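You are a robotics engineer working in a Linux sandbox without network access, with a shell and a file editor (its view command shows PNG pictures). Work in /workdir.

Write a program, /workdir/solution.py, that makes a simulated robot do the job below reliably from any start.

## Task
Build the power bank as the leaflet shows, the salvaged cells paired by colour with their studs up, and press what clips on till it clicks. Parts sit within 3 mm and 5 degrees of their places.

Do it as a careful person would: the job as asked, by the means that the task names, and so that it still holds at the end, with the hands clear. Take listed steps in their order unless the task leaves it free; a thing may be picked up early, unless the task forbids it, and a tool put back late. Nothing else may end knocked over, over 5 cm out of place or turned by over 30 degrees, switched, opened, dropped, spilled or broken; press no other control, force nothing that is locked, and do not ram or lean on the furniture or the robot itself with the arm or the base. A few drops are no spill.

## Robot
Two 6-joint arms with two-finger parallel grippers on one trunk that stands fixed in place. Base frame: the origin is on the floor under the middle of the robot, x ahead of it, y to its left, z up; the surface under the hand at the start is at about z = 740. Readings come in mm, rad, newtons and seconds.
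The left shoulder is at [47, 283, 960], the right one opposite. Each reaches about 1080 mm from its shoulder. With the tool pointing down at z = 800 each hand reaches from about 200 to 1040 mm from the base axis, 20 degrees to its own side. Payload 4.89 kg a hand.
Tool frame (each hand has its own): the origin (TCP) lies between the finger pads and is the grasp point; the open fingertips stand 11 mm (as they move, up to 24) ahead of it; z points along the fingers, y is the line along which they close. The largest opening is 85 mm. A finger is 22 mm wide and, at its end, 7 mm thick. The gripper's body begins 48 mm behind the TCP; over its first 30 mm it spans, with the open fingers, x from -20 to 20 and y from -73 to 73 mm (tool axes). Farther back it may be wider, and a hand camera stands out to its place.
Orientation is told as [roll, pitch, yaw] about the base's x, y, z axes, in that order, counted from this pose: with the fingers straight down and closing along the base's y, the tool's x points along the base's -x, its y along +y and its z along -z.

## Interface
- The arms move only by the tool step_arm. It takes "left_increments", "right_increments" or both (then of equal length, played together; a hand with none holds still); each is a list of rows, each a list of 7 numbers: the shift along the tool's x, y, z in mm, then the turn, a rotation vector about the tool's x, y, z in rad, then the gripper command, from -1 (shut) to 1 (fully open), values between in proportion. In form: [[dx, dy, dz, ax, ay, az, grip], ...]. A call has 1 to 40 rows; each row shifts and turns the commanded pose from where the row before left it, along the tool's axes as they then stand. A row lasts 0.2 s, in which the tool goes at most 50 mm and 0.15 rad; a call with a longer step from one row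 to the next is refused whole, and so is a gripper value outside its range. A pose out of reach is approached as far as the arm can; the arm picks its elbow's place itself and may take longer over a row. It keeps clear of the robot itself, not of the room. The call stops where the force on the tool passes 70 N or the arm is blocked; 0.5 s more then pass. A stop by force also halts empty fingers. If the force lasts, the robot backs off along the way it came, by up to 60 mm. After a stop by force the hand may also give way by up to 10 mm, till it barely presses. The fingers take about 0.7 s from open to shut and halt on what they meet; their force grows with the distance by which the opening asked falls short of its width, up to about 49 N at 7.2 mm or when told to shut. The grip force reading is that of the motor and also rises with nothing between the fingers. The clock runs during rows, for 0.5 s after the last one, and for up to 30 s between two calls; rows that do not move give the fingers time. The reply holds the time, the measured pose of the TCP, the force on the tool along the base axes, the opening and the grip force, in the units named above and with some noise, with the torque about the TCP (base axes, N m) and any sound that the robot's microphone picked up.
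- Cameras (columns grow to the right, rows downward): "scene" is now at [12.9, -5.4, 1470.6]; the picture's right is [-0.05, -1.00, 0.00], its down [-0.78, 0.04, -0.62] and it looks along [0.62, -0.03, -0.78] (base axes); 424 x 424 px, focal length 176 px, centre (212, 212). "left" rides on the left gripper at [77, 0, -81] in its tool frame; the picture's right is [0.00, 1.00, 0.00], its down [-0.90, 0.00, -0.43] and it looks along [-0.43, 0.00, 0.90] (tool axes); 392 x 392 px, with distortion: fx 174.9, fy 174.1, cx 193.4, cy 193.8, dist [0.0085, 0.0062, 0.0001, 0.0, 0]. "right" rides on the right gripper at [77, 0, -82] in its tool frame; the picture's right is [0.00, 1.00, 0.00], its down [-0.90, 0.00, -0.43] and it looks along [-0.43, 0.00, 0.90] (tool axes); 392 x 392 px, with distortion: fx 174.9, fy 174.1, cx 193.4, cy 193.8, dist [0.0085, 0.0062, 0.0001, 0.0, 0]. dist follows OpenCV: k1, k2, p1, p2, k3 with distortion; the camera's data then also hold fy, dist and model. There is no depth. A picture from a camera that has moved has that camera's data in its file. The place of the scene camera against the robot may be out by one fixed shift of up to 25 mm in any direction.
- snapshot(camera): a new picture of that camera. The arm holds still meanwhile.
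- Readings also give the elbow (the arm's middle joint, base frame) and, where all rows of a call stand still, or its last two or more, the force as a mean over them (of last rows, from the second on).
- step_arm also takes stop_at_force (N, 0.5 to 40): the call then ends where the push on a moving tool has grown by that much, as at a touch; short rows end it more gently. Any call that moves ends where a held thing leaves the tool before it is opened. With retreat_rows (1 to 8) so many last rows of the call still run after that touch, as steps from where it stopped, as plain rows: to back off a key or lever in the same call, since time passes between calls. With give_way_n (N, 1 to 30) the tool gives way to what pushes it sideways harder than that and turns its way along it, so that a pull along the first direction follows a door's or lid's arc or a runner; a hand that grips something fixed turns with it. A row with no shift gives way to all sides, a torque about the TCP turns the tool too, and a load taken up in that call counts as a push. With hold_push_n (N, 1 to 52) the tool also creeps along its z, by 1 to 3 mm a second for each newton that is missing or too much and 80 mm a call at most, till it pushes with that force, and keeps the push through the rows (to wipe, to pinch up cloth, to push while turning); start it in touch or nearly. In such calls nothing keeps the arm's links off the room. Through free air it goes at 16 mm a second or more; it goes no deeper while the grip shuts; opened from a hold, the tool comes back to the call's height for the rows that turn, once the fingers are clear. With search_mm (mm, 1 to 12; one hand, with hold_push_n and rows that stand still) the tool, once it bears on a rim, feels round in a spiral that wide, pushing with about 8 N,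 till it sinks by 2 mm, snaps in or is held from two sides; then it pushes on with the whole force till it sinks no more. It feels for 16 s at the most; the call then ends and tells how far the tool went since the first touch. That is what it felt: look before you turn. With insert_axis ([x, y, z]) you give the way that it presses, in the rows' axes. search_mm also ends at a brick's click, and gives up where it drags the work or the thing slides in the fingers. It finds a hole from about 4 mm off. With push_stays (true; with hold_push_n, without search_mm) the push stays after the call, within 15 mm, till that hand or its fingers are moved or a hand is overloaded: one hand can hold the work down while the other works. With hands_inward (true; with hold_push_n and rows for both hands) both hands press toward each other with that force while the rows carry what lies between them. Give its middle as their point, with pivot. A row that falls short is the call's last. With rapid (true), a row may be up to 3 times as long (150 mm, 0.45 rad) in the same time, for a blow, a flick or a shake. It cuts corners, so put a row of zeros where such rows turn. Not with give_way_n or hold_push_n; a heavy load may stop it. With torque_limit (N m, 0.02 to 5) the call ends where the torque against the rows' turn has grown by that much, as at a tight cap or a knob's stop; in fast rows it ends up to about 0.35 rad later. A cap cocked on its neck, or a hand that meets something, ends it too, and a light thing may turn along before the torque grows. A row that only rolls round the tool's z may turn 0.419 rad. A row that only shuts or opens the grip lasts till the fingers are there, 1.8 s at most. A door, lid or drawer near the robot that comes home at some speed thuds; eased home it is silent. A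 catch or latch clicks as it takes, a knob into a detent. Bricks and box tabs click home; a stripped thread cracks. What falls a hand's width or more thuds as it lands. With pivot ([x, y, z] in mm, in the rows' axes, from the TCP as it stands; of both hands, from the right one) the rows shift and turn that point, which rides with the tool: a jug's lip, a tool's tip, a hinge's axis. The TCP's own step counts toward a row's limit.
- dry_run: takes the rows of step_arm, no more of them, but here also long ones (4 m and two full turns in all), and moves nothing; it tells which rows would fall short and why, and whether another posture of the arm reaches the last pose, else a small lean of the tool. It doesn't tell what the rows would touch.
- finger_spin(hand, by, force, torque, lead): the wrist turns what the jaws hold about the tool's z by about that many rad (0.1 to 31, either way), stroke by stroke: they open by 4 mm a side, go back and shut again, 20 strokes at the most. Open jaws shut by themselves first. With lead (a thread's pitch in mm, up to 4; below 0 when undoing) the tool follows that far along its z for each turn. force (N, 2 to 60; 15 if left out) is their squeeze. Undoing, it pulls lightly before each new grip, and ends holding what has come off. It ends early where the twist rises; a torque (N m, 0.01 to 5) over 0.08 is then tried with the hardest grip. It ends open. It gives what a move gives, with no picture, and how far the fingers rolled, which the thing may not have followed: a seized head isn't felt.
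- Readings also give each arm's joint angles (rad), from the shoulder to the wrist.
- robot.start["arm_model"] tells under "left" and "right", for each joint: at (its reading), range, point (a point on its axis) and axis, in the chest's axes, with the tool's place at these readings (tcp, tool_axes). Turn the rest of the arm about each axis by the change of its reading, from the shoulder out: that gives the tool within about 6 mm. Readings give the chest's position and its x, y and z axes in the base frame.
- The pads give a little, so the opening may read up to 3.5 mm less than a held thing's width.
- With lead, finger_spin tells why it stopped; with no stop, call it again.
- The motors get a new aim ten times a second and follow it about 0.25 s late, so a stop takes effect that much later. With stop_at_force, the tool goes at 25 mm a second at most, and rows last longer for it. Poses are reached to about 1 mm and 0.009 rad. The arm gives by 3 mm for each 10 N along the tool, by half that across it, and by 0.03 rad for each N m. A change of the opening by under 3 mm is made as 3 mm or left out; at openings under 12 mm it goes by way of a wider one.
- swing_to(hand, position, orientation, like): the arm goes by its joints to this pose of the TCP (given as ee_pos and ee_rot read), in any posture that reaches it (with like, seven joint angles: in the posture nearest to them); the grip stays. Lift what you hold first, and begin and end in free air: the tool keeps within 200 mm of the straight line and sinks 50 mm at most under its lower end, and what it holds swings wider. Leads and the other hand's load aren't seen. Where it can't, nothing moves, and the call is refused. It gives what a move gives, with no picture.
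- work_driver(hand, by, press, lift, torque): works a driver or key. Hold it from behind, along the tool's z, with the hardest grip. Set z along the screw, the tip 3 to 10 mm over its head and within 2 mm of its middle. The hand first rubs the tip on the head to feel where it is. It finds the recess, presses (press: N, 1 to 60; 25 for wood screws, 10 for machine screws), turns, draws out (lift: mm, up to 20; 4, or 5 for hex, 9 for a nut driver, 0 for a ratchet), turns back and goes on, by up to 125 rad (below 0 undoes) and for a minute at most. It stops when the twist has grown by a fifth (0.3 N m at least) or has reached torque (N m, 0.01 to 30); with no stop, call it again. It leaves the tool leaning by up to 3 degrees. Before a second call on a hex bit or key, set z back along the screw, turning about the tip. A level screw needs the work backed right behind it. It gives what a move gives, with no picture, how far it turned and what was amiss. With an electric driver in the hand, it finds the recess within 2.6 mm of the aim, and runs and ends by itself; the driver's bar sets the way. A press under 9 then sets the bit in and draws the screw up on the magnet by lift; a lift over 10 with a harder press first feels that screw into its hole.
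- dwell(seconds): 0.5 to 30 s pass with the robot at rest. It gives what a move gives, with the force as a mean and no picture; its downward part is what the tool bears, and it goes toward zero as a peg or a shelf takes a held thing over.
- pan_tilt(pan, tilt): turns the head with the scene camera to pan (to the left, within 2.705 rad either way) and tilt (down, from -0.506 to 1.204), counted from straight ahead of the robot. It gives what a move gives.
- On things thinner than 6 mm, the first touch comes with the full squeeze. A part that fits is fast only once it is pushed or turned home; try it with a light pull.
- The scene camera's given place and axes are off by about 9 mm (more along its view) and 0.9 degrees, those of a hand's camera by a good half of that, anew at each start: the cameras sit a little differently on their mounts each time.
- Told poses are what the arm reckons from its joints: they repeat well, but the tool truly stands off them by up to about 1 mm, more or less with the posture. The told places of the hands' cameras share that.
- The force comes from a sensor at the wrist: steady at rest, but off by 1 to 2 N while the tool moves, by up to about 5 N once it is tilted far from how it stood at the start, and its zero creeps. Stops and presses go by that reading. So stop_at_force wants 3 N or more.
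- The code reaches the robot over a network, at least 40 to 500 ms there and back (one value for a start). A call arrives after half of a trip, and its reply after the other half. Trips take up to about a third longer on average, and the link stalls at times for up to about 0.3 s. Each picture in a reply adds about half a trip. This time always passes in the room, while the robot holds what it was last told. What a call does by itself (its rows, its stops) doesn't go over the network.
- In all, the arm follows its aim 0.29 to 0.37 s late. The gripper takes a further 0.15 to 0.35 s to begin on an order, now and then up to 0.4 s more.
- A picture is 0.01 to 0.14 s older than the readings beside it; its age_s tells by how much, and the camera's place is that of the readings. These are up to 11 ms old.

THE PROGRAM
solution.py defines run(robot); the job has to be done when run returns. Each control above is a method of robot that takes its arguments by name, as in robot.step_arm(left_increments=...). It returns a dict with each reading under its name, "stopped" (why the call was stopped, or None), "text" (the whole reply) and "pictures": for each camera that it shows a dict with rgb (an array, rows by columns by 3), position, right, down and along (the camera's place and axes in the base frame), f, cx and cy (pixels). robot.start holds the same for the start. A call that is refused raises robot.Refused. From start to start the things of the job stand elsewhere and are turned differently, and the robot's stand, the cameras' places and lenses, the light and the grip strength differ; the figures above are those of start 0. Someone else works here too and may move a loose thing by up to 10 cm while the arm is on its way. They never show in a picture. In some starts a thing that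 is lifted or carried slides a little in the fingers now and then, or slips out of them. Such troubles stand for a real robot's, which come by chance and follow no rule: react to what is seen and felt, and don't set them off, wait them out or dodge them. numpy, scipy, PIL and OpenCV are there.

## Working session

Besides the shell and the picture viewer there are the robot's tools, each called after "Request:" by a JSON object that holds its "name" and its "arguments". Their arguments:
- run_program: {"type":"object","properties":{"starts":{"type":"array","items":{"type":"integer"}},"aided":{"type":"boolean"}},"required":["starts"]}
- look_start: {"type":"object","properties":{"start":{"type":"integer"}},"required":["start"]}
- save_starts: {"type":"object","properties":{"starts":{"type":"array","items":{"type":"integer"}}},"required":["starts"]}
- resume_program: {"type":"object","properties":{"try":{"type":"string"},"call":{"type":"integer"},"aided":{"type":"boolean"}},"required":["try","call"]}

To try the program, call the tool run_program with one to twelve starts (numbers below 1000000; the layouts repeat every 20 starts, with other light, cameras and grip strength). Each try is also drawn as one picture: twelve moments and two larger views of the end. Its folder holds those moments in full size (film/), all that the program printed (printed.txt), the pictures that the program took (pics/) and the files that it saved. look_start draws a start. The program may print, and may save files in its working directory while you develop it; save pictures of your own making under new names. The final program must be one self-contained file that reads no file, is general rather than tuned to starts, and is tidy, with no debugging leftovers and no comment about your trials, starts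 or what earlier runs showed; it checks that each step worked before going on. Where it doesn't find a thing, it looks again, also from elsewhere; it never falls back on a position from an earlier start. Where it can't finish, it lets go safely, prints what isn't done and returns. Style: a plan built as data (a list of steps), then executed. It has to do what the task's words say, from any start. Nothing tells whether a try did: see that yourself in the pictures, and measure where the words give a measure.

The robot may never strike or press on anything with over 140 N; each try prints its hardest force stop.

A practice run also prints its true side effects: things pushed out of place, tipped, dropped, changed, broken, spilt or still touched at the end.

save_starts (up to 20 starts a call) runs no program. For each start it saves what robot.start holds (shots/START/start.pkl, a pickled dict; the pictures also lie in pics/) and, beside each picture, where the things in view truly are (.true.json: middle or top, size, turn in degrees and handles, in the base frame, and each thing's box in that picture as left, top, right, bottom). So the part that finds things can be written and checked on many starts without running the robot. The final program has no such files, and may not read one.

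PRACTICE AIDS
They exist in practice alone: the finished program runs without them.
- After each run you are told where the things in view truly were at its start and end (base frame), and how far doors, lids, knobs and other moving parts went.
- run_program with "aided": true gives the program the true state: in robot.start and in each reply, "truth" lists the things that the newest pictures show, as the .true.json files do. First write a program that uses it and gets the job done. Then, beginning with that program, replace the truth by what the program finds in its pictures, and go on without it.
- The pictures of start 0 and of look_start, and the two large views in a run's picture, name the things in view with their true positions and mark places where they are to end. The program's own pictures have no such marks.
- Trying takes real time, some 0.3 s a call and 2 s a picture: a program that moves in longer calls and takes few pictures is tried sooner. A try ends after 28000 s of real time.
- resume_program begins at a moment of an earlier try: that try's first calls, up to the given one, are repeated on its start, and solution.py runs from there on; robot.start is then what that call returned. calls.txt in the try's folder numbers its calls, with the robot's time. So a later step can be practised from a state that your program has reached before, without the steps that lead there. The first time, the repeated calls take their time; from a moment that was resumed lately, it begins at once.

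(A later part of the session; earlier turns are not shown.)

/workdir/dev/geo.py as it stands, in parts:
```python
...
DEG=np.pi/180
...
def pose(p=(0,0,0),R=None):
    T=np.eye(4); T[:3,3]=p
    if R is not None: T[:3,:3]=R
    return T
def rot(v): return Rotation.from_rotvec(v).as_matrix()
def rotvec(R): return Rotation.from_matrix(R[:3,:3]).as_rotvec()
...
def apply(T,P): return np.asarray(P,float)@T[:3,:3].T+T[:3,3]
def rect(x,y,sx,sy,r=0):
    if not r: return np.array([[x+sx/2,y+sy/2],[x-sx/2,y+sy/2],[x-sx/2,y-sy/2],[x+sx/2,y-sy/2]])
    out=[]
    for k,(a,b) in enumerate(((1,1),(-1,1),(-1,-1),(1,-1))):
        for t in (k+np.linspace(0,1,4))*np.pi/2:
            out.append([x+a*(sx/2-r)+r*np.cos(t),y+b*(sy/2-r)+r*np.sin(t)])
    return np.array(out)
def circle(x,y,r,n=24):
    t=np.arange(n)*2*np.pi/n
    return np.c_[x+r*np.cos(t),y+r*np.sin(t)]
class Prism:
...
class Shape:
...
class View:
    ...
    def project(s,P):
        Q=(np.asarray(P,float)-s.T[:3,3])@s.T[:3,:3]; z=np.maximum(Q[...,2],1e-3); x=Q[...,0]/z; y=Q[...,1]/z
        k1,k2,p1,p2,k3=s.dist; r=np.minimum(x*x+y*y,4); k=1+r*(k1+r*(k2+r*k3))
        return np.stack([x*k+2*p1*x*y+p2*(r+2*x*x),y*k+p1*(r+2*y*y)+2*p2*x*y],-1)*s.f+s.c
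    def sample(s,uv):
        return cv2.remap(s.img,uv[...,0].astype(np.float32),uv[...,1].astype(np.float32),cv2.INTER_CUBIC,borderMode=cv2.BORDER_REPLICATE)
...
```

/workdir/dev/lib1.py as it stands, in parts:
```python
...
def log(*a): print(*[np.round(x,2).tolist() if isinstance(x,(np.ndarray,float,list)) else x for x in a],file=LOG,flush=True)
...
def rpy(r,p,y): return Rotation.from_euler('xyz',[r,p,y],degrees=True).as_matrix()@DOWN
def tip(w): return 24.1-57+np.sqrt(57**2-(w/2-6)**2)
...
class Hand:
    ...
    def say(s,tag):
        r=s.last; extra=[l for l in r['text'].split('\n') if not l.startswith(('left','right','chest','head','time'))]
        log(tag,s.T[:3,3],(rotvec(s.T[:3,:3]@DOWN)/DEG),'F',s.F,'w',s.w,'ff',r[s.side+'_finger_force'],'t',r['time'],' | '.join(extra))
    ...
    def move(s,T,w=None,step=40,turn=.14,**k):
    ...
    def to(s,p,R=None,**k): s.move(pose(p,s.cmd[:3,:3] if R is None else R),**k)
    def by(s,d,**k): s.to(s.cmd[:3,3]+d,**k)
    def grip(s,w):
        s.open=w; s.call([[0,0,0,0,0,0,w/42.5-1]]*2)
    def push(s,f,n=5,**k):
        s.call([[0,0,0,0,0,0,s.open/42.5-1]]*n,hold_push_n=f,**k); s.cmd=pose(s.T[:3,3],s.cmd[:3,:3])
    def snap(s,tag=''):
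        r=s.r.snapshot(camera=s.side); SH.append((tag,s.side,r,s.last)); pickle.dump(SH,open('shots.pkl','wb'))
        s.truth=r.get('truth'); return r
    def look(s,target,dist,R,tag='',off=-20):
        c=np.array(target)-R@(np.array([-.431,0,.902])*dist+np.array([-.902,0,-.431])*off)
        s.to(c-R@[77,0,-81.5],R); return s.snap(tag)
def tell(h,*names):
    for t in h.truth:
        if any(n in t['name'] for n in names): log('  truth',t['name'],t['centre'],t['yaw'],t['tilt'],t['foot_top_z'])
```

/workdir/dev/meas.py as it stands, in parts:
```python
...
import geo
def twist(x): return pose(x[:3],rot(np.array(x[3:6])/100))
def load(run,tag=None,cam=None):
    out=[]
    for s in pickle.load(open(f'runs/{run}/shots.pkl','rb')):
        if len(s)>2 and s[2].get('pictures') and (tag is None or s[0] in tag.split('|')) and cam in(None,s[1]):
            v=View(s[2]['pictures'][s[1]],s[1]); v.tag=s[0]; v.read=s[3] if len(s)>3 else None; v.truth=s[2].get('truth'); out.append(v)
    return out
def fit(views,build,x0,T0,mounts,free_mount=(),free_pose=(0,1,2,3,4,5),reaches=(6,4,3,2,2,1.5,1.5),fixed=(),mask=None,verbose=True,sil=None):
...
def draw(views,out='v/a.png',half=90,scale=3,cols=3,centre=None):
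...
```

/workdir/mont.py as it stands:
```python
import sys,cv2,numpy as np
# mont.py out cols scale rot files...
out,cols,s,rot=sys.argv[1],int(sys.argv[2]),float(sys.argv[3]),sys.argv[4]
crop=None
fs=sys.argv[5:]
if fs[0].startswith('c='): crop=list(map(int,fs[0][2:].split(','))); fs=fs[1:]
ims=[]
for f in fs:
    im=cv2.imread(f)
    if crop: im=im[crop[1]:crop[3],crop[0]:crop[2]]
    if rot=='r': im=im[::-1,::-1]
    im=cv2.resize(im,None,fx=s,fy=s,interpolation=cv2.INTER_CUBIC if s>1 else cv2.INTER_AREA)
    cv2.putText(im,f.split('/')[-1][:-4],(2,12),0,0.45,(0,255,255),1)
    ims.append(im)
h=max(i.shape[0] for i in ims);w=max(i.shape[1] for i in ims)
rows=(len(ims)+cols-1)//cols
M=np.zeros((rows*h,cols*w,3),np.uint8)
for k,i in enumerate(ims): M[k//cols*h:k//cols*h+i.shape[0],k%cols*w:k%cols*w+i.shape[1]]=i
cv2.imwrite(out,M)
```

```bash
cd /workdir
cat > dev/m2.py <<'E'
from meas import *
np.set_printoptions(suppress=True)
M=pickle.load(open('dev/M0.pkl','rb'))
def B(x0,x1,sy,z0,z1,y=0,r=0): return Prism(rect((x0+x1)/2,y,x1-x0,sy,r),z0,z1)
def Rz(a): return rot([0,0,a*DEG])
out=[]
def board(x):
    return Shape([B(-5,5,x['fw'],0,x['fh']),B(x['px']-2,x['px'],x['pw'],x['fh'],x['ph']),B(-5,x['hx'],x['hw'],x['ph'],x['hh']),B(-4,4,x['nw'],x['hh'],x['nh']),
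      *[B(x['px'],x['ux'],x['uw'],x['u0'],x['u1'],s*x['uy']) for s in(-1,1)]],1)
V=load('005_start0','power board'); R=Rz(22)@rot([0,np.pi/2,0])@Rz(180)
T0=pose(np.array([640,-108,751])-R[:,2]*33,R)
T,x,_=fit(V,board,dict(fw=30,fh=14,px=1,pw=44,ph=55,hx=5,hw=36,hh=64,nw=12,nh=66,ux=13,uw=13,u0=40,u1=46,uy=10),T0,M,reaches=(3,2,2,1.5,1.5),free_pose=(0,1,5)); out+=V[:2]+V[3:]
def plate(x):
    return Shape([Prism(rect(0,0,x['L'],x['W'],2),0,x['H']),B(x['r0'],x['r1'],x['rw'],x['H'],x['rh']),*[Prism(rect(x['sx'],s*x['sy'],x['sl'],x['sw']),x['H'],x['H']) for s in(-1,1)]],1)
V=load('005_start0','plate|button')
T,x,_=fit(V,plate,dict(L=77,W=50,H=9,r0=28,r1=38,rw=13,rh=11,sx=0,sy=13.5,sl=66,sw=7),pose([764,276,746],Rz(-118)),M,reaches=(3,2,2,1.5,1.5),free_pose=(0,1,5)); out+=V[1:]
def fuse(x): return Shape([B(-x['L']/2,x['L']/2,x['W'],0,x['H']),Prism(rect(0,0,x['l'],x['w']),x['H'],x['H'])],1)
V=load('005_start0','fuse')
T,x,_=fit(V,fuse,dict(L=35,W=12,H=7.5,l=14,w=5),pose([423,119,740],Rz(-153)),M,reaches=(3,2,2,1.5,1.5),free_pose=(0,1,5)); out+=V[1:]
def handle(x): return Shape([B(-x['L']/2,x['L']/2,x['W'],x['b'],x['H']),B(-x['L']/2,-x['i'],x['W'],0,x['b']),B(x['i'],x['L']/2,x['W'],0,x['b'])],1)
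V=load('005_start0','handle'); R=Rz(27)@rot([np.pi/2,0,0])
T,x,_=fit(V,handle,dict(L=96,W=12,b=15,H=22,i=36),pose(np.array([552,-186,752])-11*R[:,2],R),M,reaches=(3,2,2,1.5,1.5),free_pose=(0,1,5),sil=True); out+=V[1:2]
def disp(x): return Shape([B(-x['L']/2,x['L']/2,x['W'],0,x['H']),Prism(rect(0,0,x['l'],x['w']),x['H'],x['H'])],1)
V=load('005_start0','display|lens')
T,x,_=fit(V,disp,dict(L=34,W=18,H=9,l=30,w=13),pose([760,-99,746],Rz(-19)),M,reaches=(3,2,2,1.5,1.5),free_pose=(0,1,5)); out+=V[:1]
def cover(x):
    H=x['H']
    return Shape([Prism(rect(0,0,x['L'],x['W'],3),0,H),Prism(circle(x['lx'],x['ly'],x['lr']),H,H+x['rh']),Prism(circle(x['bx'],x['by'],x['br']),H,H+x['rh'])],1)
V=load('005_start0','cover'); R=Rz(-14)@rot([np.pi/2,0,0])
T,x,_=fit(V,cover,dict(L=126,W=58,H=70,lx=42,ly=-13,lr=13,bx=7,by=-13,br=10,rh=2),pose(np.array([666,-279,775])-36*R[:,2],R),M,reaches=(3,2,2,1.5,1.5),free_pose=(0,1,5),mask=nofingers); out+=V[:1]
draw(out,half=52,scale=5,cols=3)
# rectify cover top and leaflet's top view
v=V[0]; g=np.mgrid[32:-32:-.125,-66:66:.125]; P=apply(T,np.stack([g[1],g[0],g[0]*0+x['H']+1],-1))
im=v.sample(v.project(P))[:,:,::-1]*2; 
for k in range(-60,61,10): cv2.line(im,(int((k+66)*8),0),(int((k+66)*8),20),(255,255,0))
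for k in range(-30,31,10): cv2.line(im,(0,int((32-k)*8)),(20,int((32-k)*8)),(255,255,0))
cv2.imwrite('v/b.png',np.clip(im,0,255))
E
python3 dev/m2.py
```

```text
rms [0.25 0.27 0.28 0.31] pos [ 609.38 -120.4   751.  ] eul [-158.26  -90.      0.  ]
fw=30.18(0.08) fh=12.75(0.05) px=3.29(0.18) pw=43.39(0.09) ph=55.03(0.06) hx=5.78(0.10) hw=36.20(0.10) hh=63.93(0.07) nw=11.68(0.18) nh=66.36(0.09) ux=16.97(0.13) uw=12.79(0.07) u0=38.14(0.06) u1=43.50(0.07) uy=9.72(0.04)
rms [0.13 0.09 0.15] pos [763.58 275.93 746.  ] eul [   0.      0.   -118.16]
L=76.80(0.07) W=49.47(0.05) H=8.36(0.08) r0=27.43(0.07) r1=38.16(0.08) rw=14.17(0.10) rh=9.24(0.16) sx=1.22(0.06) sy=13.36(0.02) sl=66.95(0.11) sw=7.84(0.03)
rms [0.16 0.19] pos [422.88 118.82 740.  ] eul [   0.      0.   -152.81]
L=34.53(0.11) W=11.68(0.07) H=7.90(0.14) l=14.00(0.19) w=5.07(0.12)
rms [0.17 0.17 0.17] pos [ 546.74 -176.17  752.  ] eul [90.   0.  27.4]
L=95.97(0.21) W=9.54(0.60) b=13.89(0.06) H=21.89(0.07) i=36.15(0.08)
rms [0.18 0.23] pos [760.04 -99.09 746.  ] eul [  0.     0.   -18.67]
L=33.76(0.10) W=17.71(0.08) H=8.60(0.14) l=28.96(0.12) w=12.69(0.07)
rms [0.21 0.24 0.25] pos [ 674.63 -243.77  775.  ] eul [ 90.     0.   -14.36]
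L=125.16(0.06) W=57.09(0.06) H=70.39(0.05) lx=41.74(0.18) ly=-13.19(0.29) lr=11.51(0.15) bx=5.91(0.13) by=-13.61(0.26) br=9.74(0.13) rh=0.72(0.26)<sys>:0: UserWarning: Gimbal lock detected. Setting third angle to zero since it is not possible to uniquely determine all angles.
[ WARN:0@4.078] global loadsave.cpp:1063 imwrite_ Unsupported depth image for selected encoder is fallbacked to CV_8U.
```

View /workdir/v/a.png

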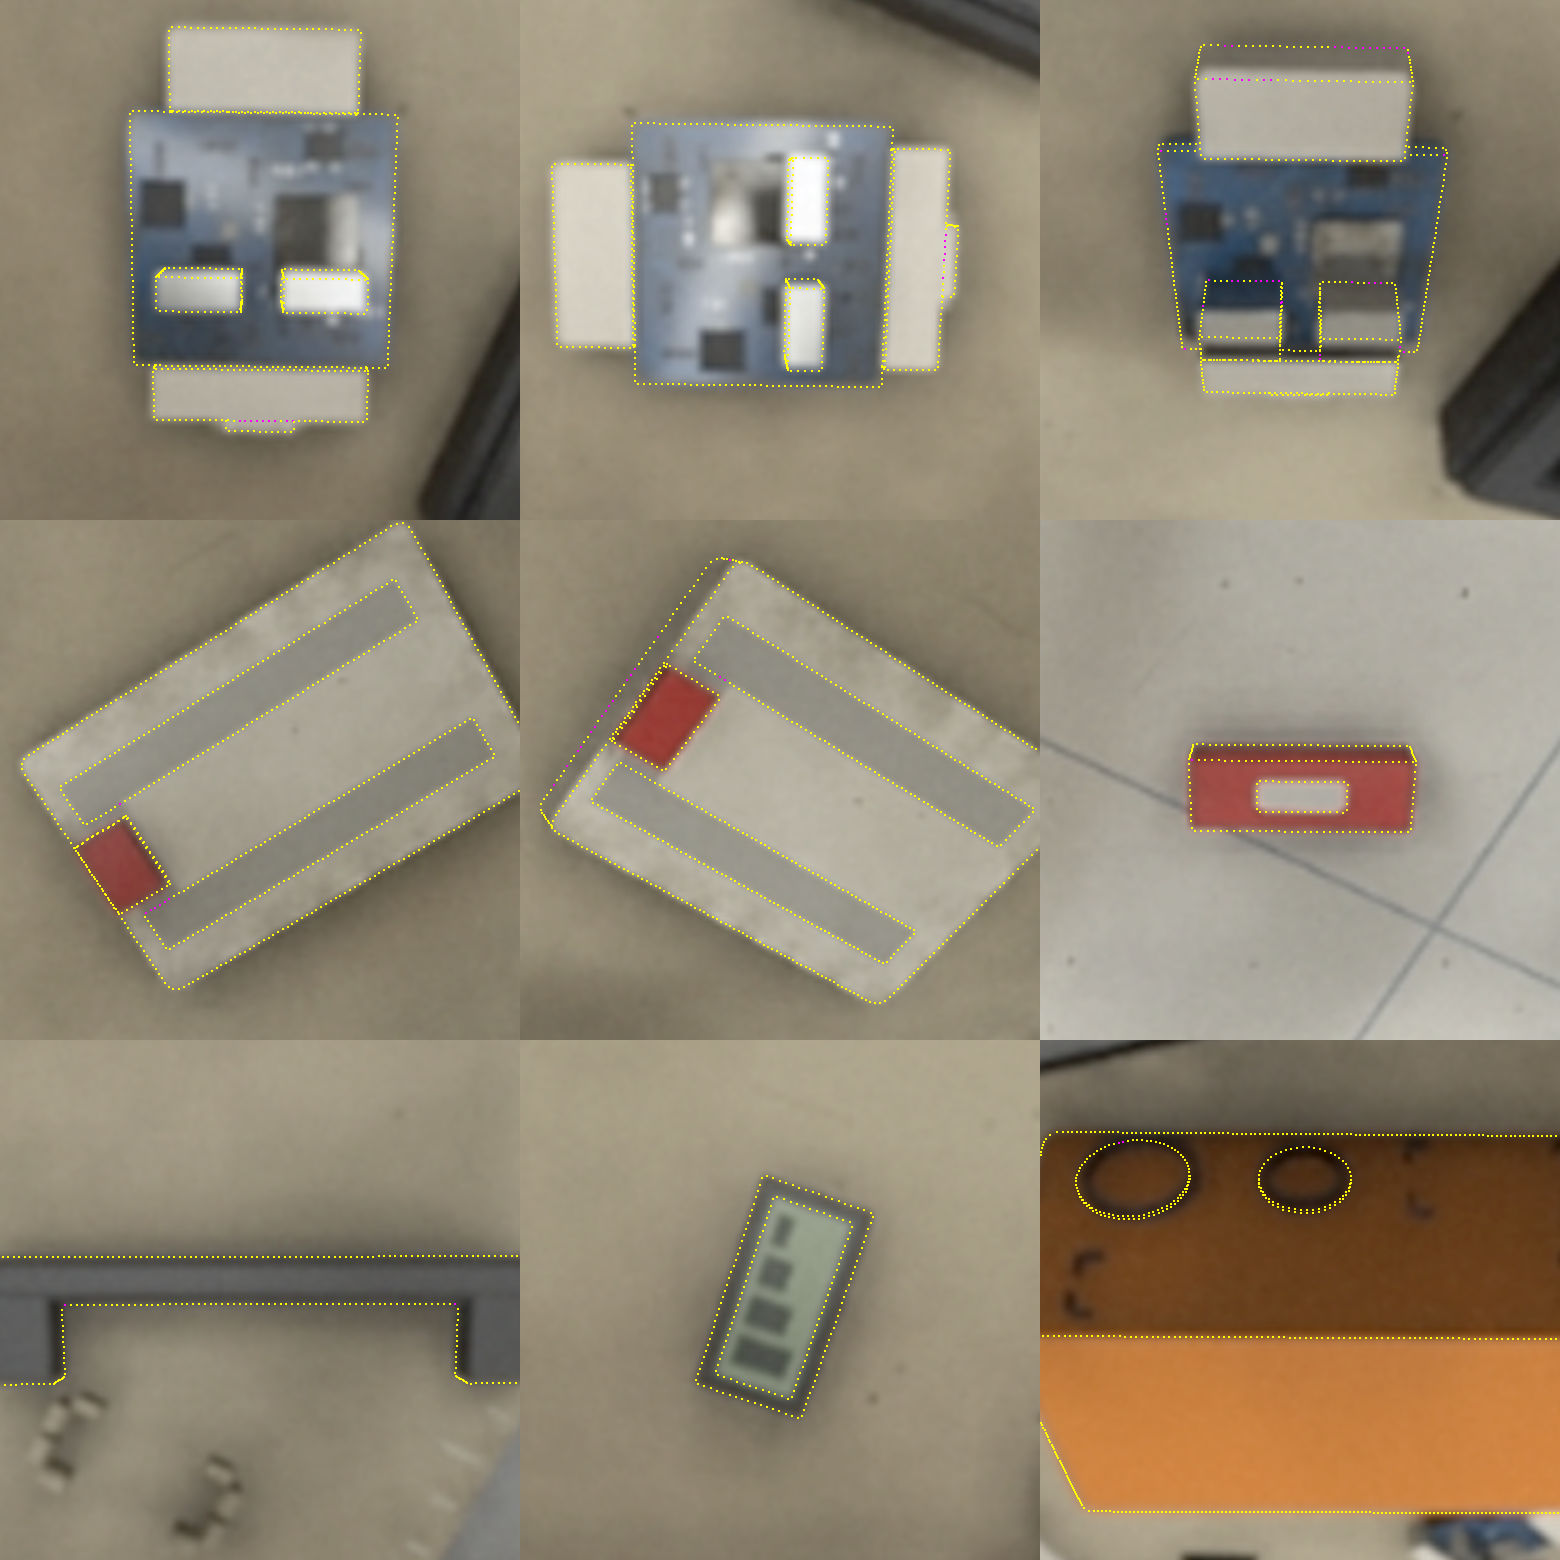

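View /workdir/v/b.png

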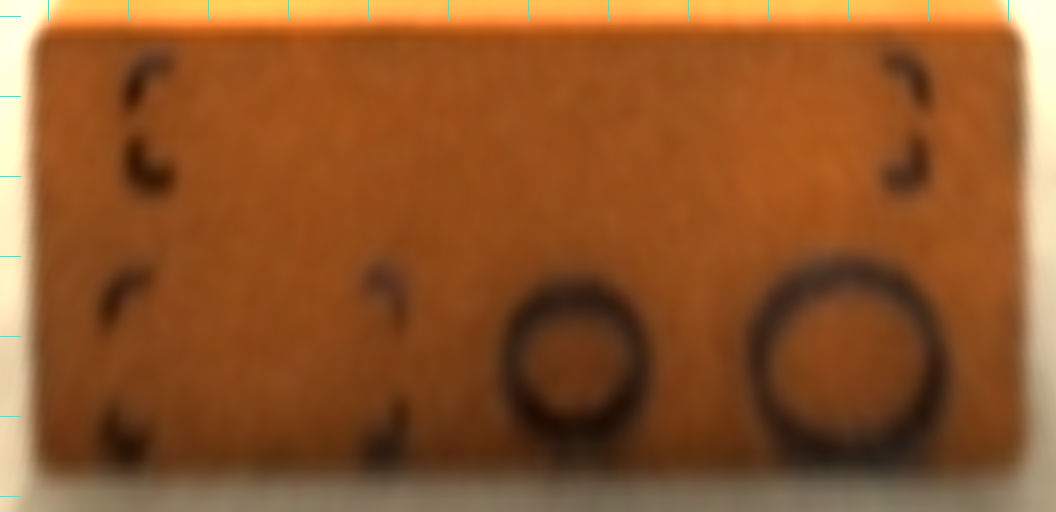

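```bash
cd /workdir
cat > dev/lib2.py <<'E'
MOUNT={'left':pose([-2.02,-6.79,-3.79],rot(np.array([-.52,.07,-.22])*DEG)),'right':pose([-.71,-3.83,-5.67],rot(np.array([-.43,.15,-.36])*DEG))}
def Rz(a): return rot([0,0,a*DEG])
def basemodel(x):
    P=[Prism(rect(0,0,126,58,3),0,17),Prism(rect(0,0,121,52,2),17,22)]
    for i in range(3):
        for s in(-1,1): P.append(Prism(circle(-44+i*27,s*13.5,9.2),22,68,edges=False))
    return Shape(P)
def findbase(h,B):
    vs=[]
    for yaw in (-25,25):
        r=h.look(B[:3,3]+[0,0,30],215,rpy(0,0,yaw),'base'); vs.append(View(r['pictures'][h.side],h.side))
    T,_,_=fit(vs,basemodel,{},B,MOUNT,free_pose=(0,1,5),sil=True,mask=nofingers,verbose=False)
    log('base',T[:3,3],rotvec(T)/DEG); return T
def G(p,z,y): return pose(p,np.c_[np.cross(y,z),y,z])
def back(T,d): return T@pose([0,0,-d])
def up(T,d): return pose([0,0,d])@T
def pick(h,T,w,d=40):
    h.move(up(T,110),w); h.move(back(T,d)); h.move(T,step=15); h.grip(0); h.say('grip'); h.move(up(T,110))
def seat(h,T,tag,force=35,search=3):
    h.move(up(T,60)); h.move(up(T,12)); h.snap(tag+' hover'); log('goal',T[:3,3])
    h.by([0,0,-20],step=2,stop_at_force=5); h.say(tag+' touch')
    for f in (10,20,30,40):
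        h.by([0,0,-18],step=1.5,stop_at_force=f); h.say(tag+' press %d'%f)
        if 'click' in h.last['text']: break
def views(h,c,tag,names=()):
    for yaw,p in((-50,-25),(0,-25),(50,-25),(0,20)): h.look(c,150,rpy(0,p,yaw),tag)
    tell(h,*names)
E
python3 - <<'E'
s=open('/workdir/dev/meas.py').read()
open('/workdir/dev/measlib.py','w').write(s[s.index('def twist'):])
E
cat > dev/e1.py <<'E'
def run(robot):
    L=Hand(robot,'left');R=Hand(robot,'right')
    L.to([560,50,980],rpy(0,0,0),w=85)
    B=findbase(L,pose([653,0,746],Rz(-89)))
    L.to([520,300,1000],rpy(0,0,0))
    Rb=Rz(21.74)@rot([0,np.pi/2,0])@Rz(180); P=pose([609.38,-120.4,751],Rb)
    gA=G([-3+tip(44),0,26],[-1,0,0],[0,1,0])
    if (P@gA)[0,0]>0: gA=gA@pose(R=Rz(180))
    log('gA',gA[:3,:3])
    pick(R,P@gA,60)
    gB=G([0,0,50+tip(10)],[0,0,-1],[-1,0,0])
    H=pose([560,0,880],rot([-45*DEG,0,0])@Rz(-90))
    R.move(pose([560,-60,920],(H@gA)[:3,:3])); R.move(H@gA); R.say('present'); R.snap('held')
    if (H@gB)[0,0]>0: gB=gB@pose(R=Rz(180))
    L.move(back(H@gB,60),28); L.snap('handover'); tell(L,'power board'); log('expect',apply(H,[4,0,33]))
    L.move(H@gB,step=15); L.grip(0); L.say('take'); R.grip(60); R.move(back(H@gA,60)); R.snap('given'); L.snap('held'); R.to([520,-350,1000],rpy(0,0,0))
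    L.to([560,0,950],rpy(0,0,0))
    seat(L,B@pose([44,0,9])@gB,'board')
    L.grip(25); L.by([0,0,60],w=25); L.grip(85); views(L,apply(B,[44,0,50]),'board in',['power board','base'])
    B=findbase(L,B)
    P=pose([763.58,275.93,746],Rz(-118.16)); g=G([0,0,2.5+tip(50)],[0,0,-1],[0,1,0])
    if (P@g)[1,0]>0: g=g@pose(R=Rz(180))
    L.to([650,200,950]); pick(L,P@g,66); L.to([600,100,950])
    S=B@pose([-17,0,66])@g
    L.move(up(S,100)); R.look(apply(up(S,100),[0,0,20]),140,rpy(80,0,0)@Rz(-90),'plate under'); R.to([520,-350,1000],rpy(0,0,0))
    seat(L,S,'plate')
    L.grip(66); L.by([0,0,60]); L.to(L.cmd[:3,3],rpy(0,0,0),w=85); views(L,apply(B,[20,0,70]),'plate in',['plate','base'])
E
cat dev/geo.py dev/measlib.py dev/lib1.py dev/lib2.py dev/e1.py > solution.py; tail -2 runs/008_start0/calls.txt
```

```text
130 217.8 s step_arm
131 218.1 s snapshot
```

Request:
{"name": "resume_program", "arguments": {"try": "008_start0", "call": 131, "aided": true}}

```text
start 0: the program ran to its end; ended at 366 s after 77 calls; force stops 0; side effects: none; picture: runs/009_start0/film.png
truly, at the start (base frame, mm): green round cell middle [577.0, 244.0, 778.0], turned -47.0 degrees; green round cell middle [669.0, 119.0, 778.0], turned -23.0 degrees; pink round cell middle [600.0, 283.0, 778.0], turned -109.0 degrees; pink round cell middle [559.0, 160.0, 778.0], turned -90.0 degrees; blue round cell middle [672.0, 259.0, 778.0], turned -100.0 degrees; blue round cell middle [630.0, 192.0, 778.0], turned 39.0 degrees; white contact plate middle [764.0, 276.0, 751.0], turned -118.0 degrees; blue power board middle [640.0, -108.0, 755.0], turned -158.0 degrees; red fuse link middle [423.0, 119.0, 744.0], turned -153.0 degrees; orange power bank cover middle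 [666.0, -279.0, 775.0], turned -14.0 degrees; charge display middle [760.0, -99.0, 750.0], turned -19.0 degrees; green power button middle [768.0, 192.0, 751.0], turned 176.0 degrees; white torch lens middle [791.0, -45.0, 753.0], turned -24.0 degrees; black carrying handle middle [552.0, -186.0, 752.0], turned 27.0 degrees; power bank base middle [649.0, 0.0, 757.0], turned -90.0 degrees; beige work board middle [759.0, 0.0, 747.0], turned -90.0 degrees
truly, at the end (base frame, mm): green round cell middle [641.0, 43.0, 781.0], turned -28.0 degrees; pink round cell middle [641.0, 16.0, 781.0], turned -91.0 degrees; blue round cell middle [641.0, -11.0, 781.0], turned 46.0 degrees; white contact plate middle [655.0, 16.0, 814.0], turned -89.0 degrees; blue power board middle [656.0, -48.0, 789.0], turned -89.0 degrees; orange power bank cover middle [666.0, -279.0, 775.0], turned -14.0 degrees; charge display middle [760.0, -99.0, 750.0], turned -19.0 degrees; green power button middle [768.0, 192.0, 751.0], turned 176.0 degrees; white torch lens middle [791.0, -45.0, 753.0], turned -24.0 degrees; black carrying handle middle [552.0, -186.0, 752.0], turned 27.0 degrees; power bank base middle [655.0, -1.0, 757.0], turned -89.0 degrees; beige work board middle [759.0, 0.0, 747.0], turned -90.0 degrees; leaflet middle [918.0, 0.0, 879.0], turned -90.0 degrees; black barrel plug middle [458.0, -504.0, 745.0], turned -90.0 degrees; black barrel plug middle [458.0, -556.0, 745.0], turned -90.0 degrees; black lead middle [352.0, -530.0, 742.0]
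```

```bash
cd /workdir; ./lg
```

```text
base [652.71, -0.39, 746.0] [0.0, 0.0, -89.24]
gA [[0.0, 0.0, -1.0], [0.0, -1.0, 0.0], [-1.0, -0.0, 0.0]]
grip [633.5, -110.6, 769.7] [0.21, -0.19, 21.72] F [-0.5, 0.1, 0.4] w 44.0 ff 48.9 t 237.4 
present [559.8, 5.2, 911.8] [35.21, -35.2, 84.93] F [-1.5, 0.7, -1.1] w 44.0 ff 48.4 t 243.9 
  truth blue power board [560.0, 21.0, 906.0] -90.0 44 [876.0, 936.0]
expect [560.0, 20.51, 906.16]
take [560.2, 51.7, 932.9] [-44.92, -0.15, 0.06] F [-0.5, -2.0, -2.6] w 12.0 ff 48.2 t 251.2 
goal [653.3, -44.38, 829.09]
board touch [653.3, -44.5, 831.2] [-0.4, -0.29, 0.8] F [-0.1, -0.5, 0.4] w 12.0 ff 48.8 t 267.6 STOP 8: ; 
board press 10 [653.6, -45.0, 831.2] [0.0, -0.29, 0.8] F [-0.4, -0.7, 1.5] w 12.0 ff 49.0 t 269.6 STOP 6: ; 
board press 20 [653.6, -44.9, 830.0] [-0.23, -0.29, 0.92] F [-0.5, 0.4, 1.7] w 12.0 ff 49.5 t 272.4 heard: snap | STOP 10: ; 
board press 30 [654.1, -45.0, 830.0] [-0.17, -0.4, 0.92] F [-0.4, 0.9, 2.0] w 12.0 ff 48.6 t 275.7 STOP 12: ; 
board press 40 [654.5, -45.0, 829.8] [-0.28, -0.52, 0.92] F [-4.2, 2.5, 35.1] w 12.0 ff 48.7 t 279.2 
SHORT of [654. -45. 890.] [653.1, -44.0, 871.4] [0.0, -0.23, 0.8] F [-0.3, -0.3, -0.9] w 24.4 ff 0.1 t 283.3 
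  truth blue power board [655.0, -47.0, 789.0] -89.0 0 [756.0, 822.0]
  truth power bank base [654.0, 0.0, 757.0] -89.0 0 [746.0, 768.0]
base [653.84, -0.51, 746.0] [0.0, 0.0, -89.0]
grip [763.9, 275.8, 769.7] [0.14, 0.23, 61.76] F [-0.3, -0.1, -0.1] w 49.6 ff 47.4 t 313.9 
goal [653.55, 16.49, 835.34]
plate touch [654.1, 15.2, 832.8] [0.09, -0.09, 90.93] F [0.0, -0.3, 0.6] w 49.6 ff 47.4 t 334.8 STOP 10: ; 
plate press 10 [654.5, 15.7, 832.7] [0.04, 0.23, 90.87] F [-0.3, -0.4, 0.2] w 49.6 ff 47.4 t 336.8 STOP 6: ; 
plate press 20 [655.3, 15.4, 832.7] [0.04, 0.23, 90.87] F [-0.6, -0.5, 0.6] w 49.6 ff 47.8 t 339.4 STOP 9: ; 
plate press 30 [655.0, 15.6, 832.7] [0.04, 0.23, 90.87] F [-0.7, -0.3, 1.5] w 49.6 ff 46.9 t 342.6 STOP 12: ; 
plate press 40 [655.4, 15.4, 832.5] [-0.09, 0.27, 90.87] F [-4.5, 1.4, 35.5] w 49.6 ff 47.2 t 346.1 
SHORT of [655.  15. 892.] [654.0, 15.7, 873.9] [0.04, 0.23, 90.87] F [-0.1, -0.2, -0.9] w 66.4 ff 0.0 t 350.3 
  truth white contact plate [655.0, 16.0, 814.0] -89.0 0 [809.0, 820.0]
  truth power bank base [655.0, -1.0, 757.0] -89.0 0 [746.0, 768.0]
```

```bash
cd /workdir
python3 - <<'E'
import pickle
for k,s in enumerate(pickle.load(open('runs/009_start0/shots.pkl','rb'))): print(k,s[0],s[1],end='; ')
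E
f=($(ls runs/009_start0/pics/*{right,left}.png | sort | grep -v /000_)); echo ${#f[@]}; python3 mont.py v/a.png 4 1.9 n c=95,110,295,310 ${f[2]} ${f[3]} ${f[5]} ${f[6]} ${f[7]} ${f[9]} ${f[13]} ${f[14]} ${f[15]} ${f[16]} ${f[17]} ${f[18]}; wc -l runs/009_start0/calls.txt
```

```text
0 base left; 1 base left; 2 held right; 3 handover left; 4 given right; 5 held left; 6 board hover left; 7 board in left; 8 board in left; 9 board in left; 10 board in left; 11 base left; 12 base left; 13 plate under right; 14 plate hover left; 15 plate in left; 16 plate in left; 17 plate in left; 18 plate in left; 20
208 runs/009_start0/calls.txt
```

View /workdir/v/a.png

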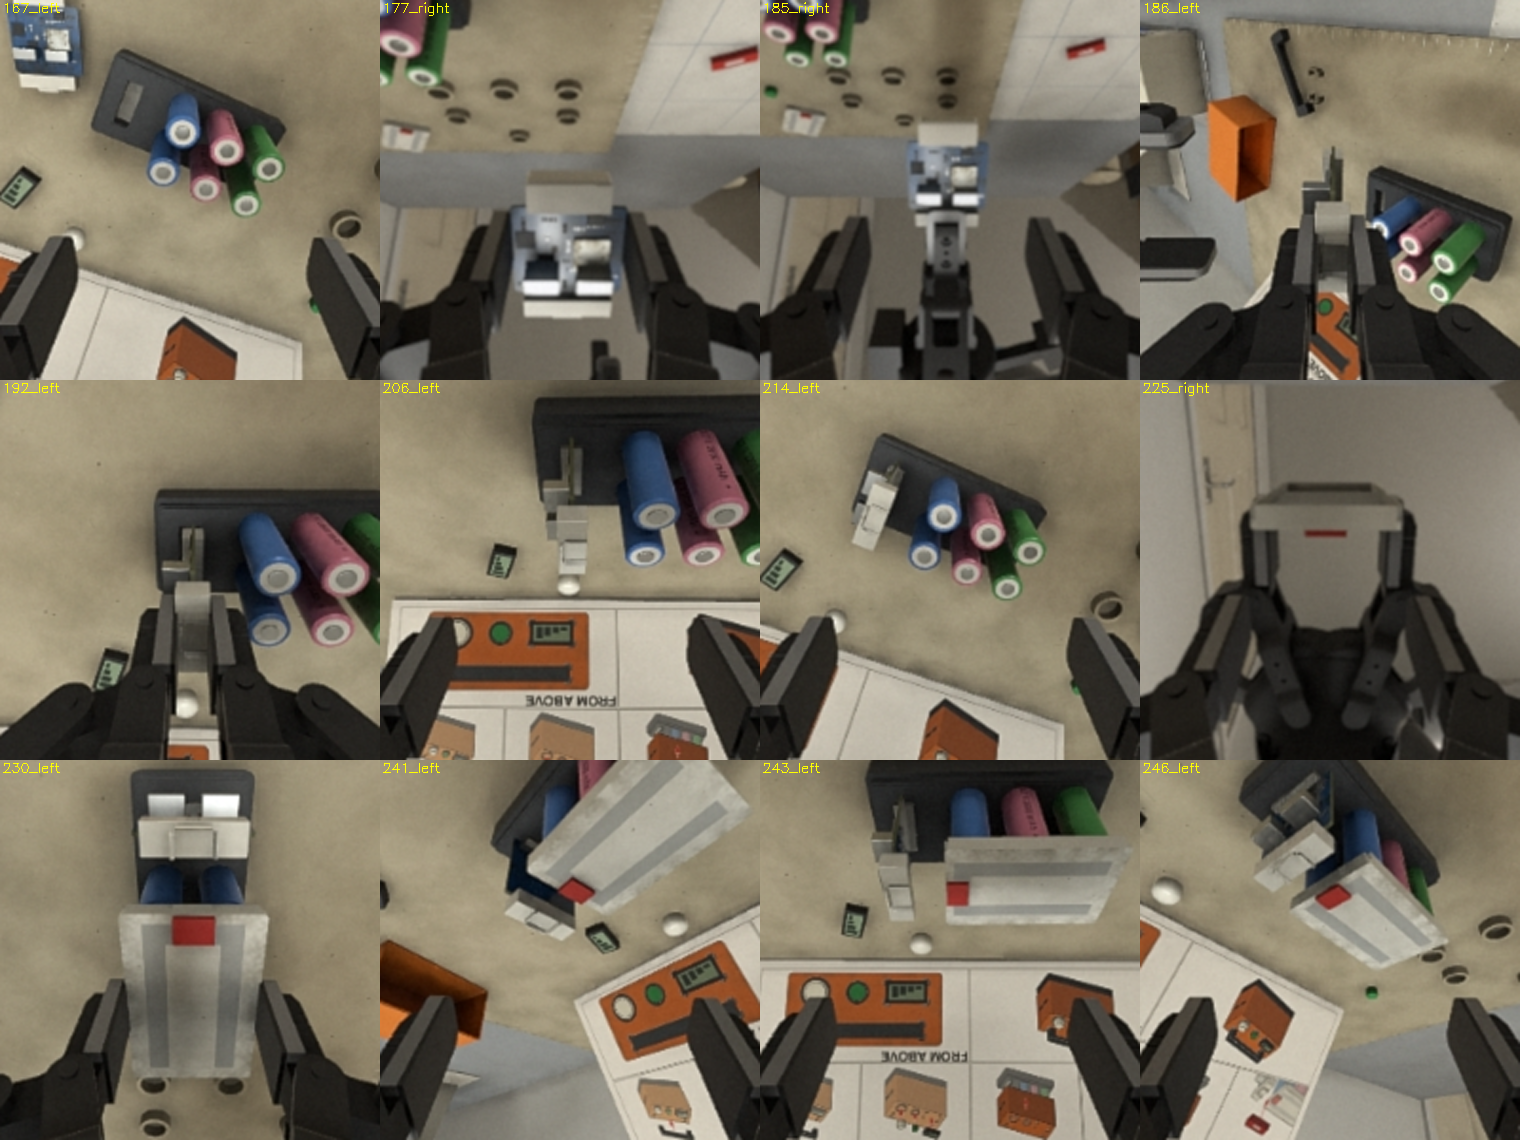

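```bash
cd /workdir; cat >> dev/lib2.py <<'E'
def seat(h,T,tag,forces=(10,20,30,40),hover=12):
    h.move(up(T,60)); h.move(up(T,hover)); h.snap(tag+' hover'); log('goal',T[:3,3])
    h.by([0,0,-hover-8],step=2,stop_at_force=5); h.say(tag+' touch')
    for f in forces:
        h.by([0,0,-28],step=1.5,stop_at_force=f); h.say(tag+' press %d'%f)
        if 'heard' in h.last['text']: break
def via(h,T,yaw0):
    h.to(T[:3,3],rpy(0,0,yaw0)); h.move(T)
E
cat > dev/e1.py <<'E'
def run(robot):
    L=Hand(robot,'left');R=Hand(robot,'right')
    L.to([600,50,950],rpy(0,0,0),w=0)
    L.to([655,16,855]); L.by([0,0,-20],step=2,stop_at_force=5); L.say('plate top'); L.by([0,0,-30],step=3,stop_at_force=40); L.say('plate 40')
    L.push(50); L.say('plate 50'); L.by([0,0,60]); L.by([0,0,30],w=85)
    B=findbase(L,pose([655,-1,746],Rz(-89)))
    P=pose([422.88,118.82,740],Rz(-152.81)); g=G([0,0,3+tip(12)],[0,0,-1],[0,1,0])
    if (P@g)[0,0]>0: g=g@pose(R=Rz(180))
    L.to([450,120,950]); pick(L,P@g,28); L.to([600,0,950])
    S=B@pose([30.5,0,74])@g; S=S@pose(R=Rz(180)) if S[1,0]>0 else S
    seat(L,S,'fuse'); L.grip(26); L.by([0,0,60]); L.to(L.cmd[:3,3],rpy(0,0,0),w=85); views(L,apply(B,[30,0,75]),'fuse in',['fuse','plate','base','power board'])
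    B=findbase(L,B); L.to([520,300,1000],rpy(0,0,0))
    P=pose([674.63,-243.77,775],Rz(-14.36)@rot([np.pi/2,0,0]))
    gA=G([-50,7+tip(71),35.5],[0,-1,0],[0,0,1]); gA=gA@pose(R=Rz(180)) if gA[0,0]<0 else gA
    R.to([600,-279,950],rpy(0,0,80)); pick(R,P@gA,85)
    H=pose([540,0,900],rot([-45*DEG,0,0])@Rz(180))
    R.to([600,-200,960],rpy(0,0,80)); R.to([600,-200,960],rpy(0,0,0)); R.move(up(H@gA,20)); R.move(H@gA); R.say('present'); R.snap('held')
    gB=G([0,0,46+tip(58)],[0,0,-1],[0,1,0]); gB=gB@pose(R=Rz(180)) if (H@gB)[0,0]>0 else gB
    L.move(back(H@gB,70),80); L.snap('handover'); tell(L,'cover'); log('expect',apply(H,[0,0,36]))
    L.move(H@gB,step=15); L.grip(0); L.say('take'); R.grip(85); R.move(back(H@gA,70)); R.snap('given'); L.snap('held'); R.to([520,-350,1000],rpy(0,0,0))
    L.to([560,0,1000],rpy(0,0,0)); S=B@pose([0,0,17])@gB
    L.move(up(S,100)); L.move(up(S,72)); L.snap('cover above'); tell(L,'cover','base'); log('goal',S[:3,3])
    L.by([0,0,-80],step=3,stop_at_force=5); L.say('cover touch')
    if L.T[2,3]>S[2,3]+3: L.push(10,search_mm=4); L.say('search')
    for f in (10,20,30,40):
        L.by([0,0,-28],step=1.5,stop_at_force=f); L.say('cover press %d'%f)
        if 'heard' in L.last['text']: break
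    L.grip(85); L.by([0,0,60]); L.to(L.cmd[:3,3],rpy(0,0,0)); views(L,apply(B,[0,0,88]),'cover on',['cover','base'])
    for yaw in(-70,70): L.look(apply(B,[0,0,88]),140,rpy(0,20,yaw),'cover on')
E
cat dev/geo.py dev/measlib.py dev/lib1.py dev/lib2.py dev/e1.py > solution.py
```

```text
(no output)
```

Request:
{"name": "resume_program", "arguments": {"try": "009_start0", "call": 208, "aided": true}}

```text
start 0: the program ran to its end; ended at 534 s after 84 calls; force stops 0; side effects: none; picture: runs/010_start0/film.png
truly, at the start (base frame, mm): green round cell middle [577.0, 244.0, 778.0], turned -47.0 degrees; green round cell middle [669.0, 119.0, 778.0], turned -23.0 degrees; pink round cell middle [600.0, 283.0, 778.0], turned -109.0 degrees; pink round cell middle [559.0, 160.0, 778.0], turned -90.0 degrees; blue round cell middle [672.0, 259.0, 778.0], turned -100.0 degrees; blue round cell middle [630.0, 192.0, 778.0], turned 39.0 degrees; white contact plate middle [764.0, 276.0, 751.0], turned -118.0 degrees; blue power board middle [640.0, -108.0, 755.0], turned -158.0 degrees; red fuse link middle [423.0, 119.0, 744.0], turned -153.0 degrees; orange power bank cover middle [666.0, -279.0, 775.0], turned -14.0 degrees; charge display middle [760.0, -99.0, 750.0], turned -19.0 degrees; green power button middle [768.0, 192.0, 751.0], turned 176.0 degrees; white torch lens middle [791.0, -45.0, 753.0], turned -24.0 degrees; black carrying handle middle [552.0, -186.0, 752.0], turned 27.0 degrees; power bank base middle [649.0, 0.0, 757.0], turned -90.0 degrees; beige work board middle [759.0, 0.0, 747.0], turned -90.0 degrees
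truly, at the end (base frame, mm): orange power bank cover middle [657.0, -2.0, 798.0], turned -89.0 degrees; charge display middle [760.0, -99.0, 750.0], turned -19.0 degrees; green power button middle [768.0, 192.0, 751.0], turned 176.0 degrees; white torch lens middle [791.0, -45.0, 753.0], turned -24.0 degrees; black carrying handle middle [552.0, -186.0, 752.0], turned 27.0 degrees; power bank base middle [657.0, -2.0, 757.0], turned -89.0 degrees; beige work board middle [759.0, 0.0, 747.0], turned -90.0 degrees; leaflet middle [918.0, 0.0, 879.0], turned -90.0 degrees; black barrel plug middle [458.0, -504.0, 745.0], turned -90.0 degrees; black barrel plug middle [458.0, -556.0, 745.0], turned -90.0 degrees; black lead middle [352.0, -530.0, 742.0]; blue slim plug middle [457.0, -620.0, 744.0], turned -90.0 degrees; blue wide plug middle [458.0, -672.0, 744.0], turned -90.0 degrees; blue lead middle [352.0, -646.0, 742.0]
```

```bash
cd /workdir; ./lg
```

```text
plate top [655.4, 15.5, 841.0] [-0.0, -0.17, -0.11] F [-0.4, -0.1, 1.2] w 0.0 ff 38.8 t 372.6 STOP 10: ; 
plate 40 [656.3, 15.5, 840.8] [-0.23, -0.52, -0.12] F [-1.1, 0.2, 4.7] w 0.0 ff 39.4 t 375.3 STOP 9: ; 
plate 50 [657.0, 15.3, 840.1] [-0.52, -0.4, -0.17] F [-7.7, 2.9, 48.0] w 0.0 ff 38.8 t 377.3 
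SHORT of [657.  15. 900.] [655.1, 16.2, 875.1] [-0.0, -0.29, -0.17] F [0.1, 0.0, -0.6] w 0.0 ff 36.6 t 378.8 
base [655.9, -1.55, 746.0] [0.0, 0.0, -89.3]
grip [423.2, 118.9, 768.4] [0.16, 0.34, 27.1] F [-0.4, -0.4, -0.7] w 0.0 ff 39.3 t 396.1 
goal [656.27, -32.05, 847.1]
fuse touch [655.9, -32.0, 843.9] [0.13, 0.32, 90.58] F [-0.5, 0.0, 0.8] w 0.0 ff 39.5 t 407.7 STOP 10: ; 
fuse press 10 [656.0, -32.1, 843.9] [0.13, 0.32, 90.58] F [-0.7, 0.1, 1.4] w 0.0 ff 39.3 t 409.6 STOP 5: ; 
fuse press 20 [656.3, -32.3, 843.9] [0.13, 0.32, 90.58] F [-1.0, 0.2, 2.2] w 0.0 ff 39.7 t 412.2 STOP 9: ; 
fuse press 30 [656.8, -32.6, 843.8] [-0.45, 0.36, 90.7] F [-1.0, 0.2, 2.9] w 0.0 ff 38.6 t 415.6 STOP 12: ; 
fuse press 40 [657.2, -32.7, 843.7] [-0.23, 0.22, 90.81] F [-0.9, 0.3, 4.4] w 0.0 ff 38.4 t 419.6 STOP 16: ; 
  truth white contact plate [657.0, 15.0, 814.0] -89.0 0 [809.0, 820.0]
  truth blue power board [658.0, -49.0, 789.0] -89.0 0 [756.0, 822.0]
  truth power bank base [657.0, -2.0, 757.0] -89.0 0 [746.0, 768.0]
base [657.22, -2.25, 746.0] [0.0, 0.0, -88.95]
grip [617.0, -265.9, 798.8] [0.21, -0.36, 165.64] F [-0.8, 0.6, 0.8] w 72.4 ff 48.4 t 461.1 
present [589.5, 9.0, 942.5] [45.09, -0.09, -0.22] F [-1.9, 0.4, -0.4] w 72.4 ff 48.4 t 472.8 
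  truth orange power bank cover [539.0, 26.0, 926.0] 180.0 45 [879.0, 972.0]
expect [540.0, 25.46, 925.46]
take [539.6, 46.6, 945.8] [-44.98, 0.28, -0.2] F [-0.8, -2.3, -1.9] w 58.0 ff 47.9 t 480.9 
  truth orange power bank cover [656.0, -2.0, 870.0] -89.0 0 [833.0, 906.0]
  truth power bank base [657.0, -2.0, 757.0] -89.0 0 [746.0, 768.0]
goal [657.22, -2.25, 828.25]
cover touch [656.6, -2.4, 828.1] [-0.18, -0.18, 90.81] F [-0.6, -0.4, 0.6] w 58.0 ff 48.0 t 501.5 STOP 26: ; 
cover press 10 [656.9, -2.5, 828.1] [0.0, 0.0, 90.81] F [-0.2, -0.1, 0.6] w 58.0 ff 48.3 t 503.5 STOP 6: ; 
cover press 20 [657.2, -2.2, 826.9] [-0.09, -0.09, 90.93] F [-0.2, -0.3, 0.9] w 58.0 ff 48.4 t 506.3 heard: snap | STOP 10: ; 
  truth orange power bank cover [657.0, -2.0, 798.0] -89.0 0 [762.0, 835.0]
  truth power bank base [657.0, -2.0, 757.0] -89.0 0 [746.0, 768.0]
```

```bash
cd /workdir; python3 - <<'E'
import pickle
for k,s in enumerate(pickle.load(open('runs/010_start0/shots.pkl','rb'))):
    print(k,s[0],s[1],[(t['centre'],t['yaw'],t['tilt']) for t in s[2]['truth'] if 'fuse' in t['name']],end='; ')
for r in ('009','008'):
  print()
  for k,s in enumerate(pickle.load(open(f'runs/{r}_start0/shots.pkl','rb'))):
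    x=[(t['centre'],t['yaw'],t['tilt']) for t in s[2]['truth'] if 'fuse' in t['name']]
    if x: print(r,k,x)
E
ls runs/010_start0/film; f=($(ls runs/010_start0/pics/*{right,left}.png | sort | grep -v /000_)); echo ${#f[@]}; python3 mont.py v/a.png 4 1 n ${f[@]:1:1} ${f[@]:3:1} ${f[@]:10:5} ${f[@]:18:1}
```

```text
0 base left []; 1 base left [([423.0, 119.0, 744.0], -153.0, 0)]; 2 fuse hover left [([409.0, 217.0, 744.0], -150.0, 0)]; 3 fuse in left []; 4 fuse in left []; 5 fuse in left []; 6 fuse in left []; 7 base left []; 8 base left []; 9 held right []; 10 handover left []; 11 given right [([409.0, 217.0, 744.0], -150.0, 0)]; 12 held left [([409.0, 217.0, 744.0], -150.0, 0)]; 13 cover above left [([409.0, 217.0, 744.0], -150.0, 0)]; 14 cover on left [([409.0, 217.0, 744.0], -150.0, 0)]; 15 cover on left [([409.0, 217.0, 744.0], -150.0, 0)]; 16 cover on left [([409.0, 217.0, 744.0], -150.0, 0)]; 17 cover on left [([409.0, 217.0, 744.0], -150.0, 0)]; 18 cover on left [([409.0, 217.0, 744.0], -150.0, 0)]; 19 cover on left [([409.0, 217.0, 744.0], -150.0, 0)]; 
009 0 [([423.0, 119.0, 744.0], -153.0, 0)]
009 1 [([423.0, 119.0, 744.0], -153.0, 0)]
009 2 [([423.0, 119.0, 744.0], -153.0, 0)]
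009 3 [([423.0, 119.0, 744.0], -153.0, 0)]
009 4 [([423.0, 119.0, 744.0], -153.0, 0)]
009 5 [([423.0, 119.0, 744.0], -153.0, 0)]
009 6 [([423.0, 119.0, 744.0], -153.0, 0)]
009 7 [([423.0, 119.0, 744.0], -153.0, 0)]
009 8 [([423.0, 119.0, 744.0], -153.0, 0)]
009 9 [([423.0, 119.0, 744.0], -153.0, 0)]
009 10 [([423.0, 119.0, 744.0], -153.0, 0)]
009 11 [([423.0, 119.0, 744.0], -153.0, 0)]
009 12 [([423.0, 119.0, 744.0], -153.0, 0)]
009 13 [([423.0, 119.0, 744.0], -153.0, 0)]
009 14 [([423.0, 119.0, 744.0], -153.0, 0)]
009 15 [([423.0, 119.0, 744.0], -153.0, 0)]
009 16 [([423.0, 119.0, 744.0], -153.0, 0)]
009 17 [([423.0, 119.0, 744.0], -153.0, 0)]
009 18 [([423.0, 119.0, 744.0], -153.0, 0)]

008 0 [([423.0, 119.0, 744.0], -153.0, 0)]
008 1 [([423.0, 119.0, 744.0], -153.0, 0)]
008 2 [([423.0, 119.0, 744.0], -153.0, 0)]
008 3 [([423.0, 119.0, 744.0], -153.0, 0)]
008 4 [([423.0, 119.0, 744.0], -153.0, 0)]
008 5 [([423.0, 119.0, 744.0], -153.0, 0)]
008 6 [([423.0, 119.0, 744.0], -153.0, 0)]
008 7 [([423.0, 119.0, 744.0], -153.0, 0)]
008 8 [([423.0, 119.0, 744.0], -153.0, 0)]
008 9 [([423.0, 119.0, 744.0], -153.0, 0)]
008 10 [([423.0, 119.0, 744.0], -153.0, 0)]
008 11 [([423.0, 119.0, 744.0], -153.0, 0)]
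008 12 [([423.0, 119.0, 744.0], -153.0, 0)]
008 13 [([423.0, 119.0, 744.0], -153.0, 0)]
00_218s.png
01_247s.png
02_261s.png
03_291s.png
04_308s.png
05_343s.png
06_362s.png
07_404s.png
08_428s.png
09_478s.png
10_504s.png
11_534s.png
21
```

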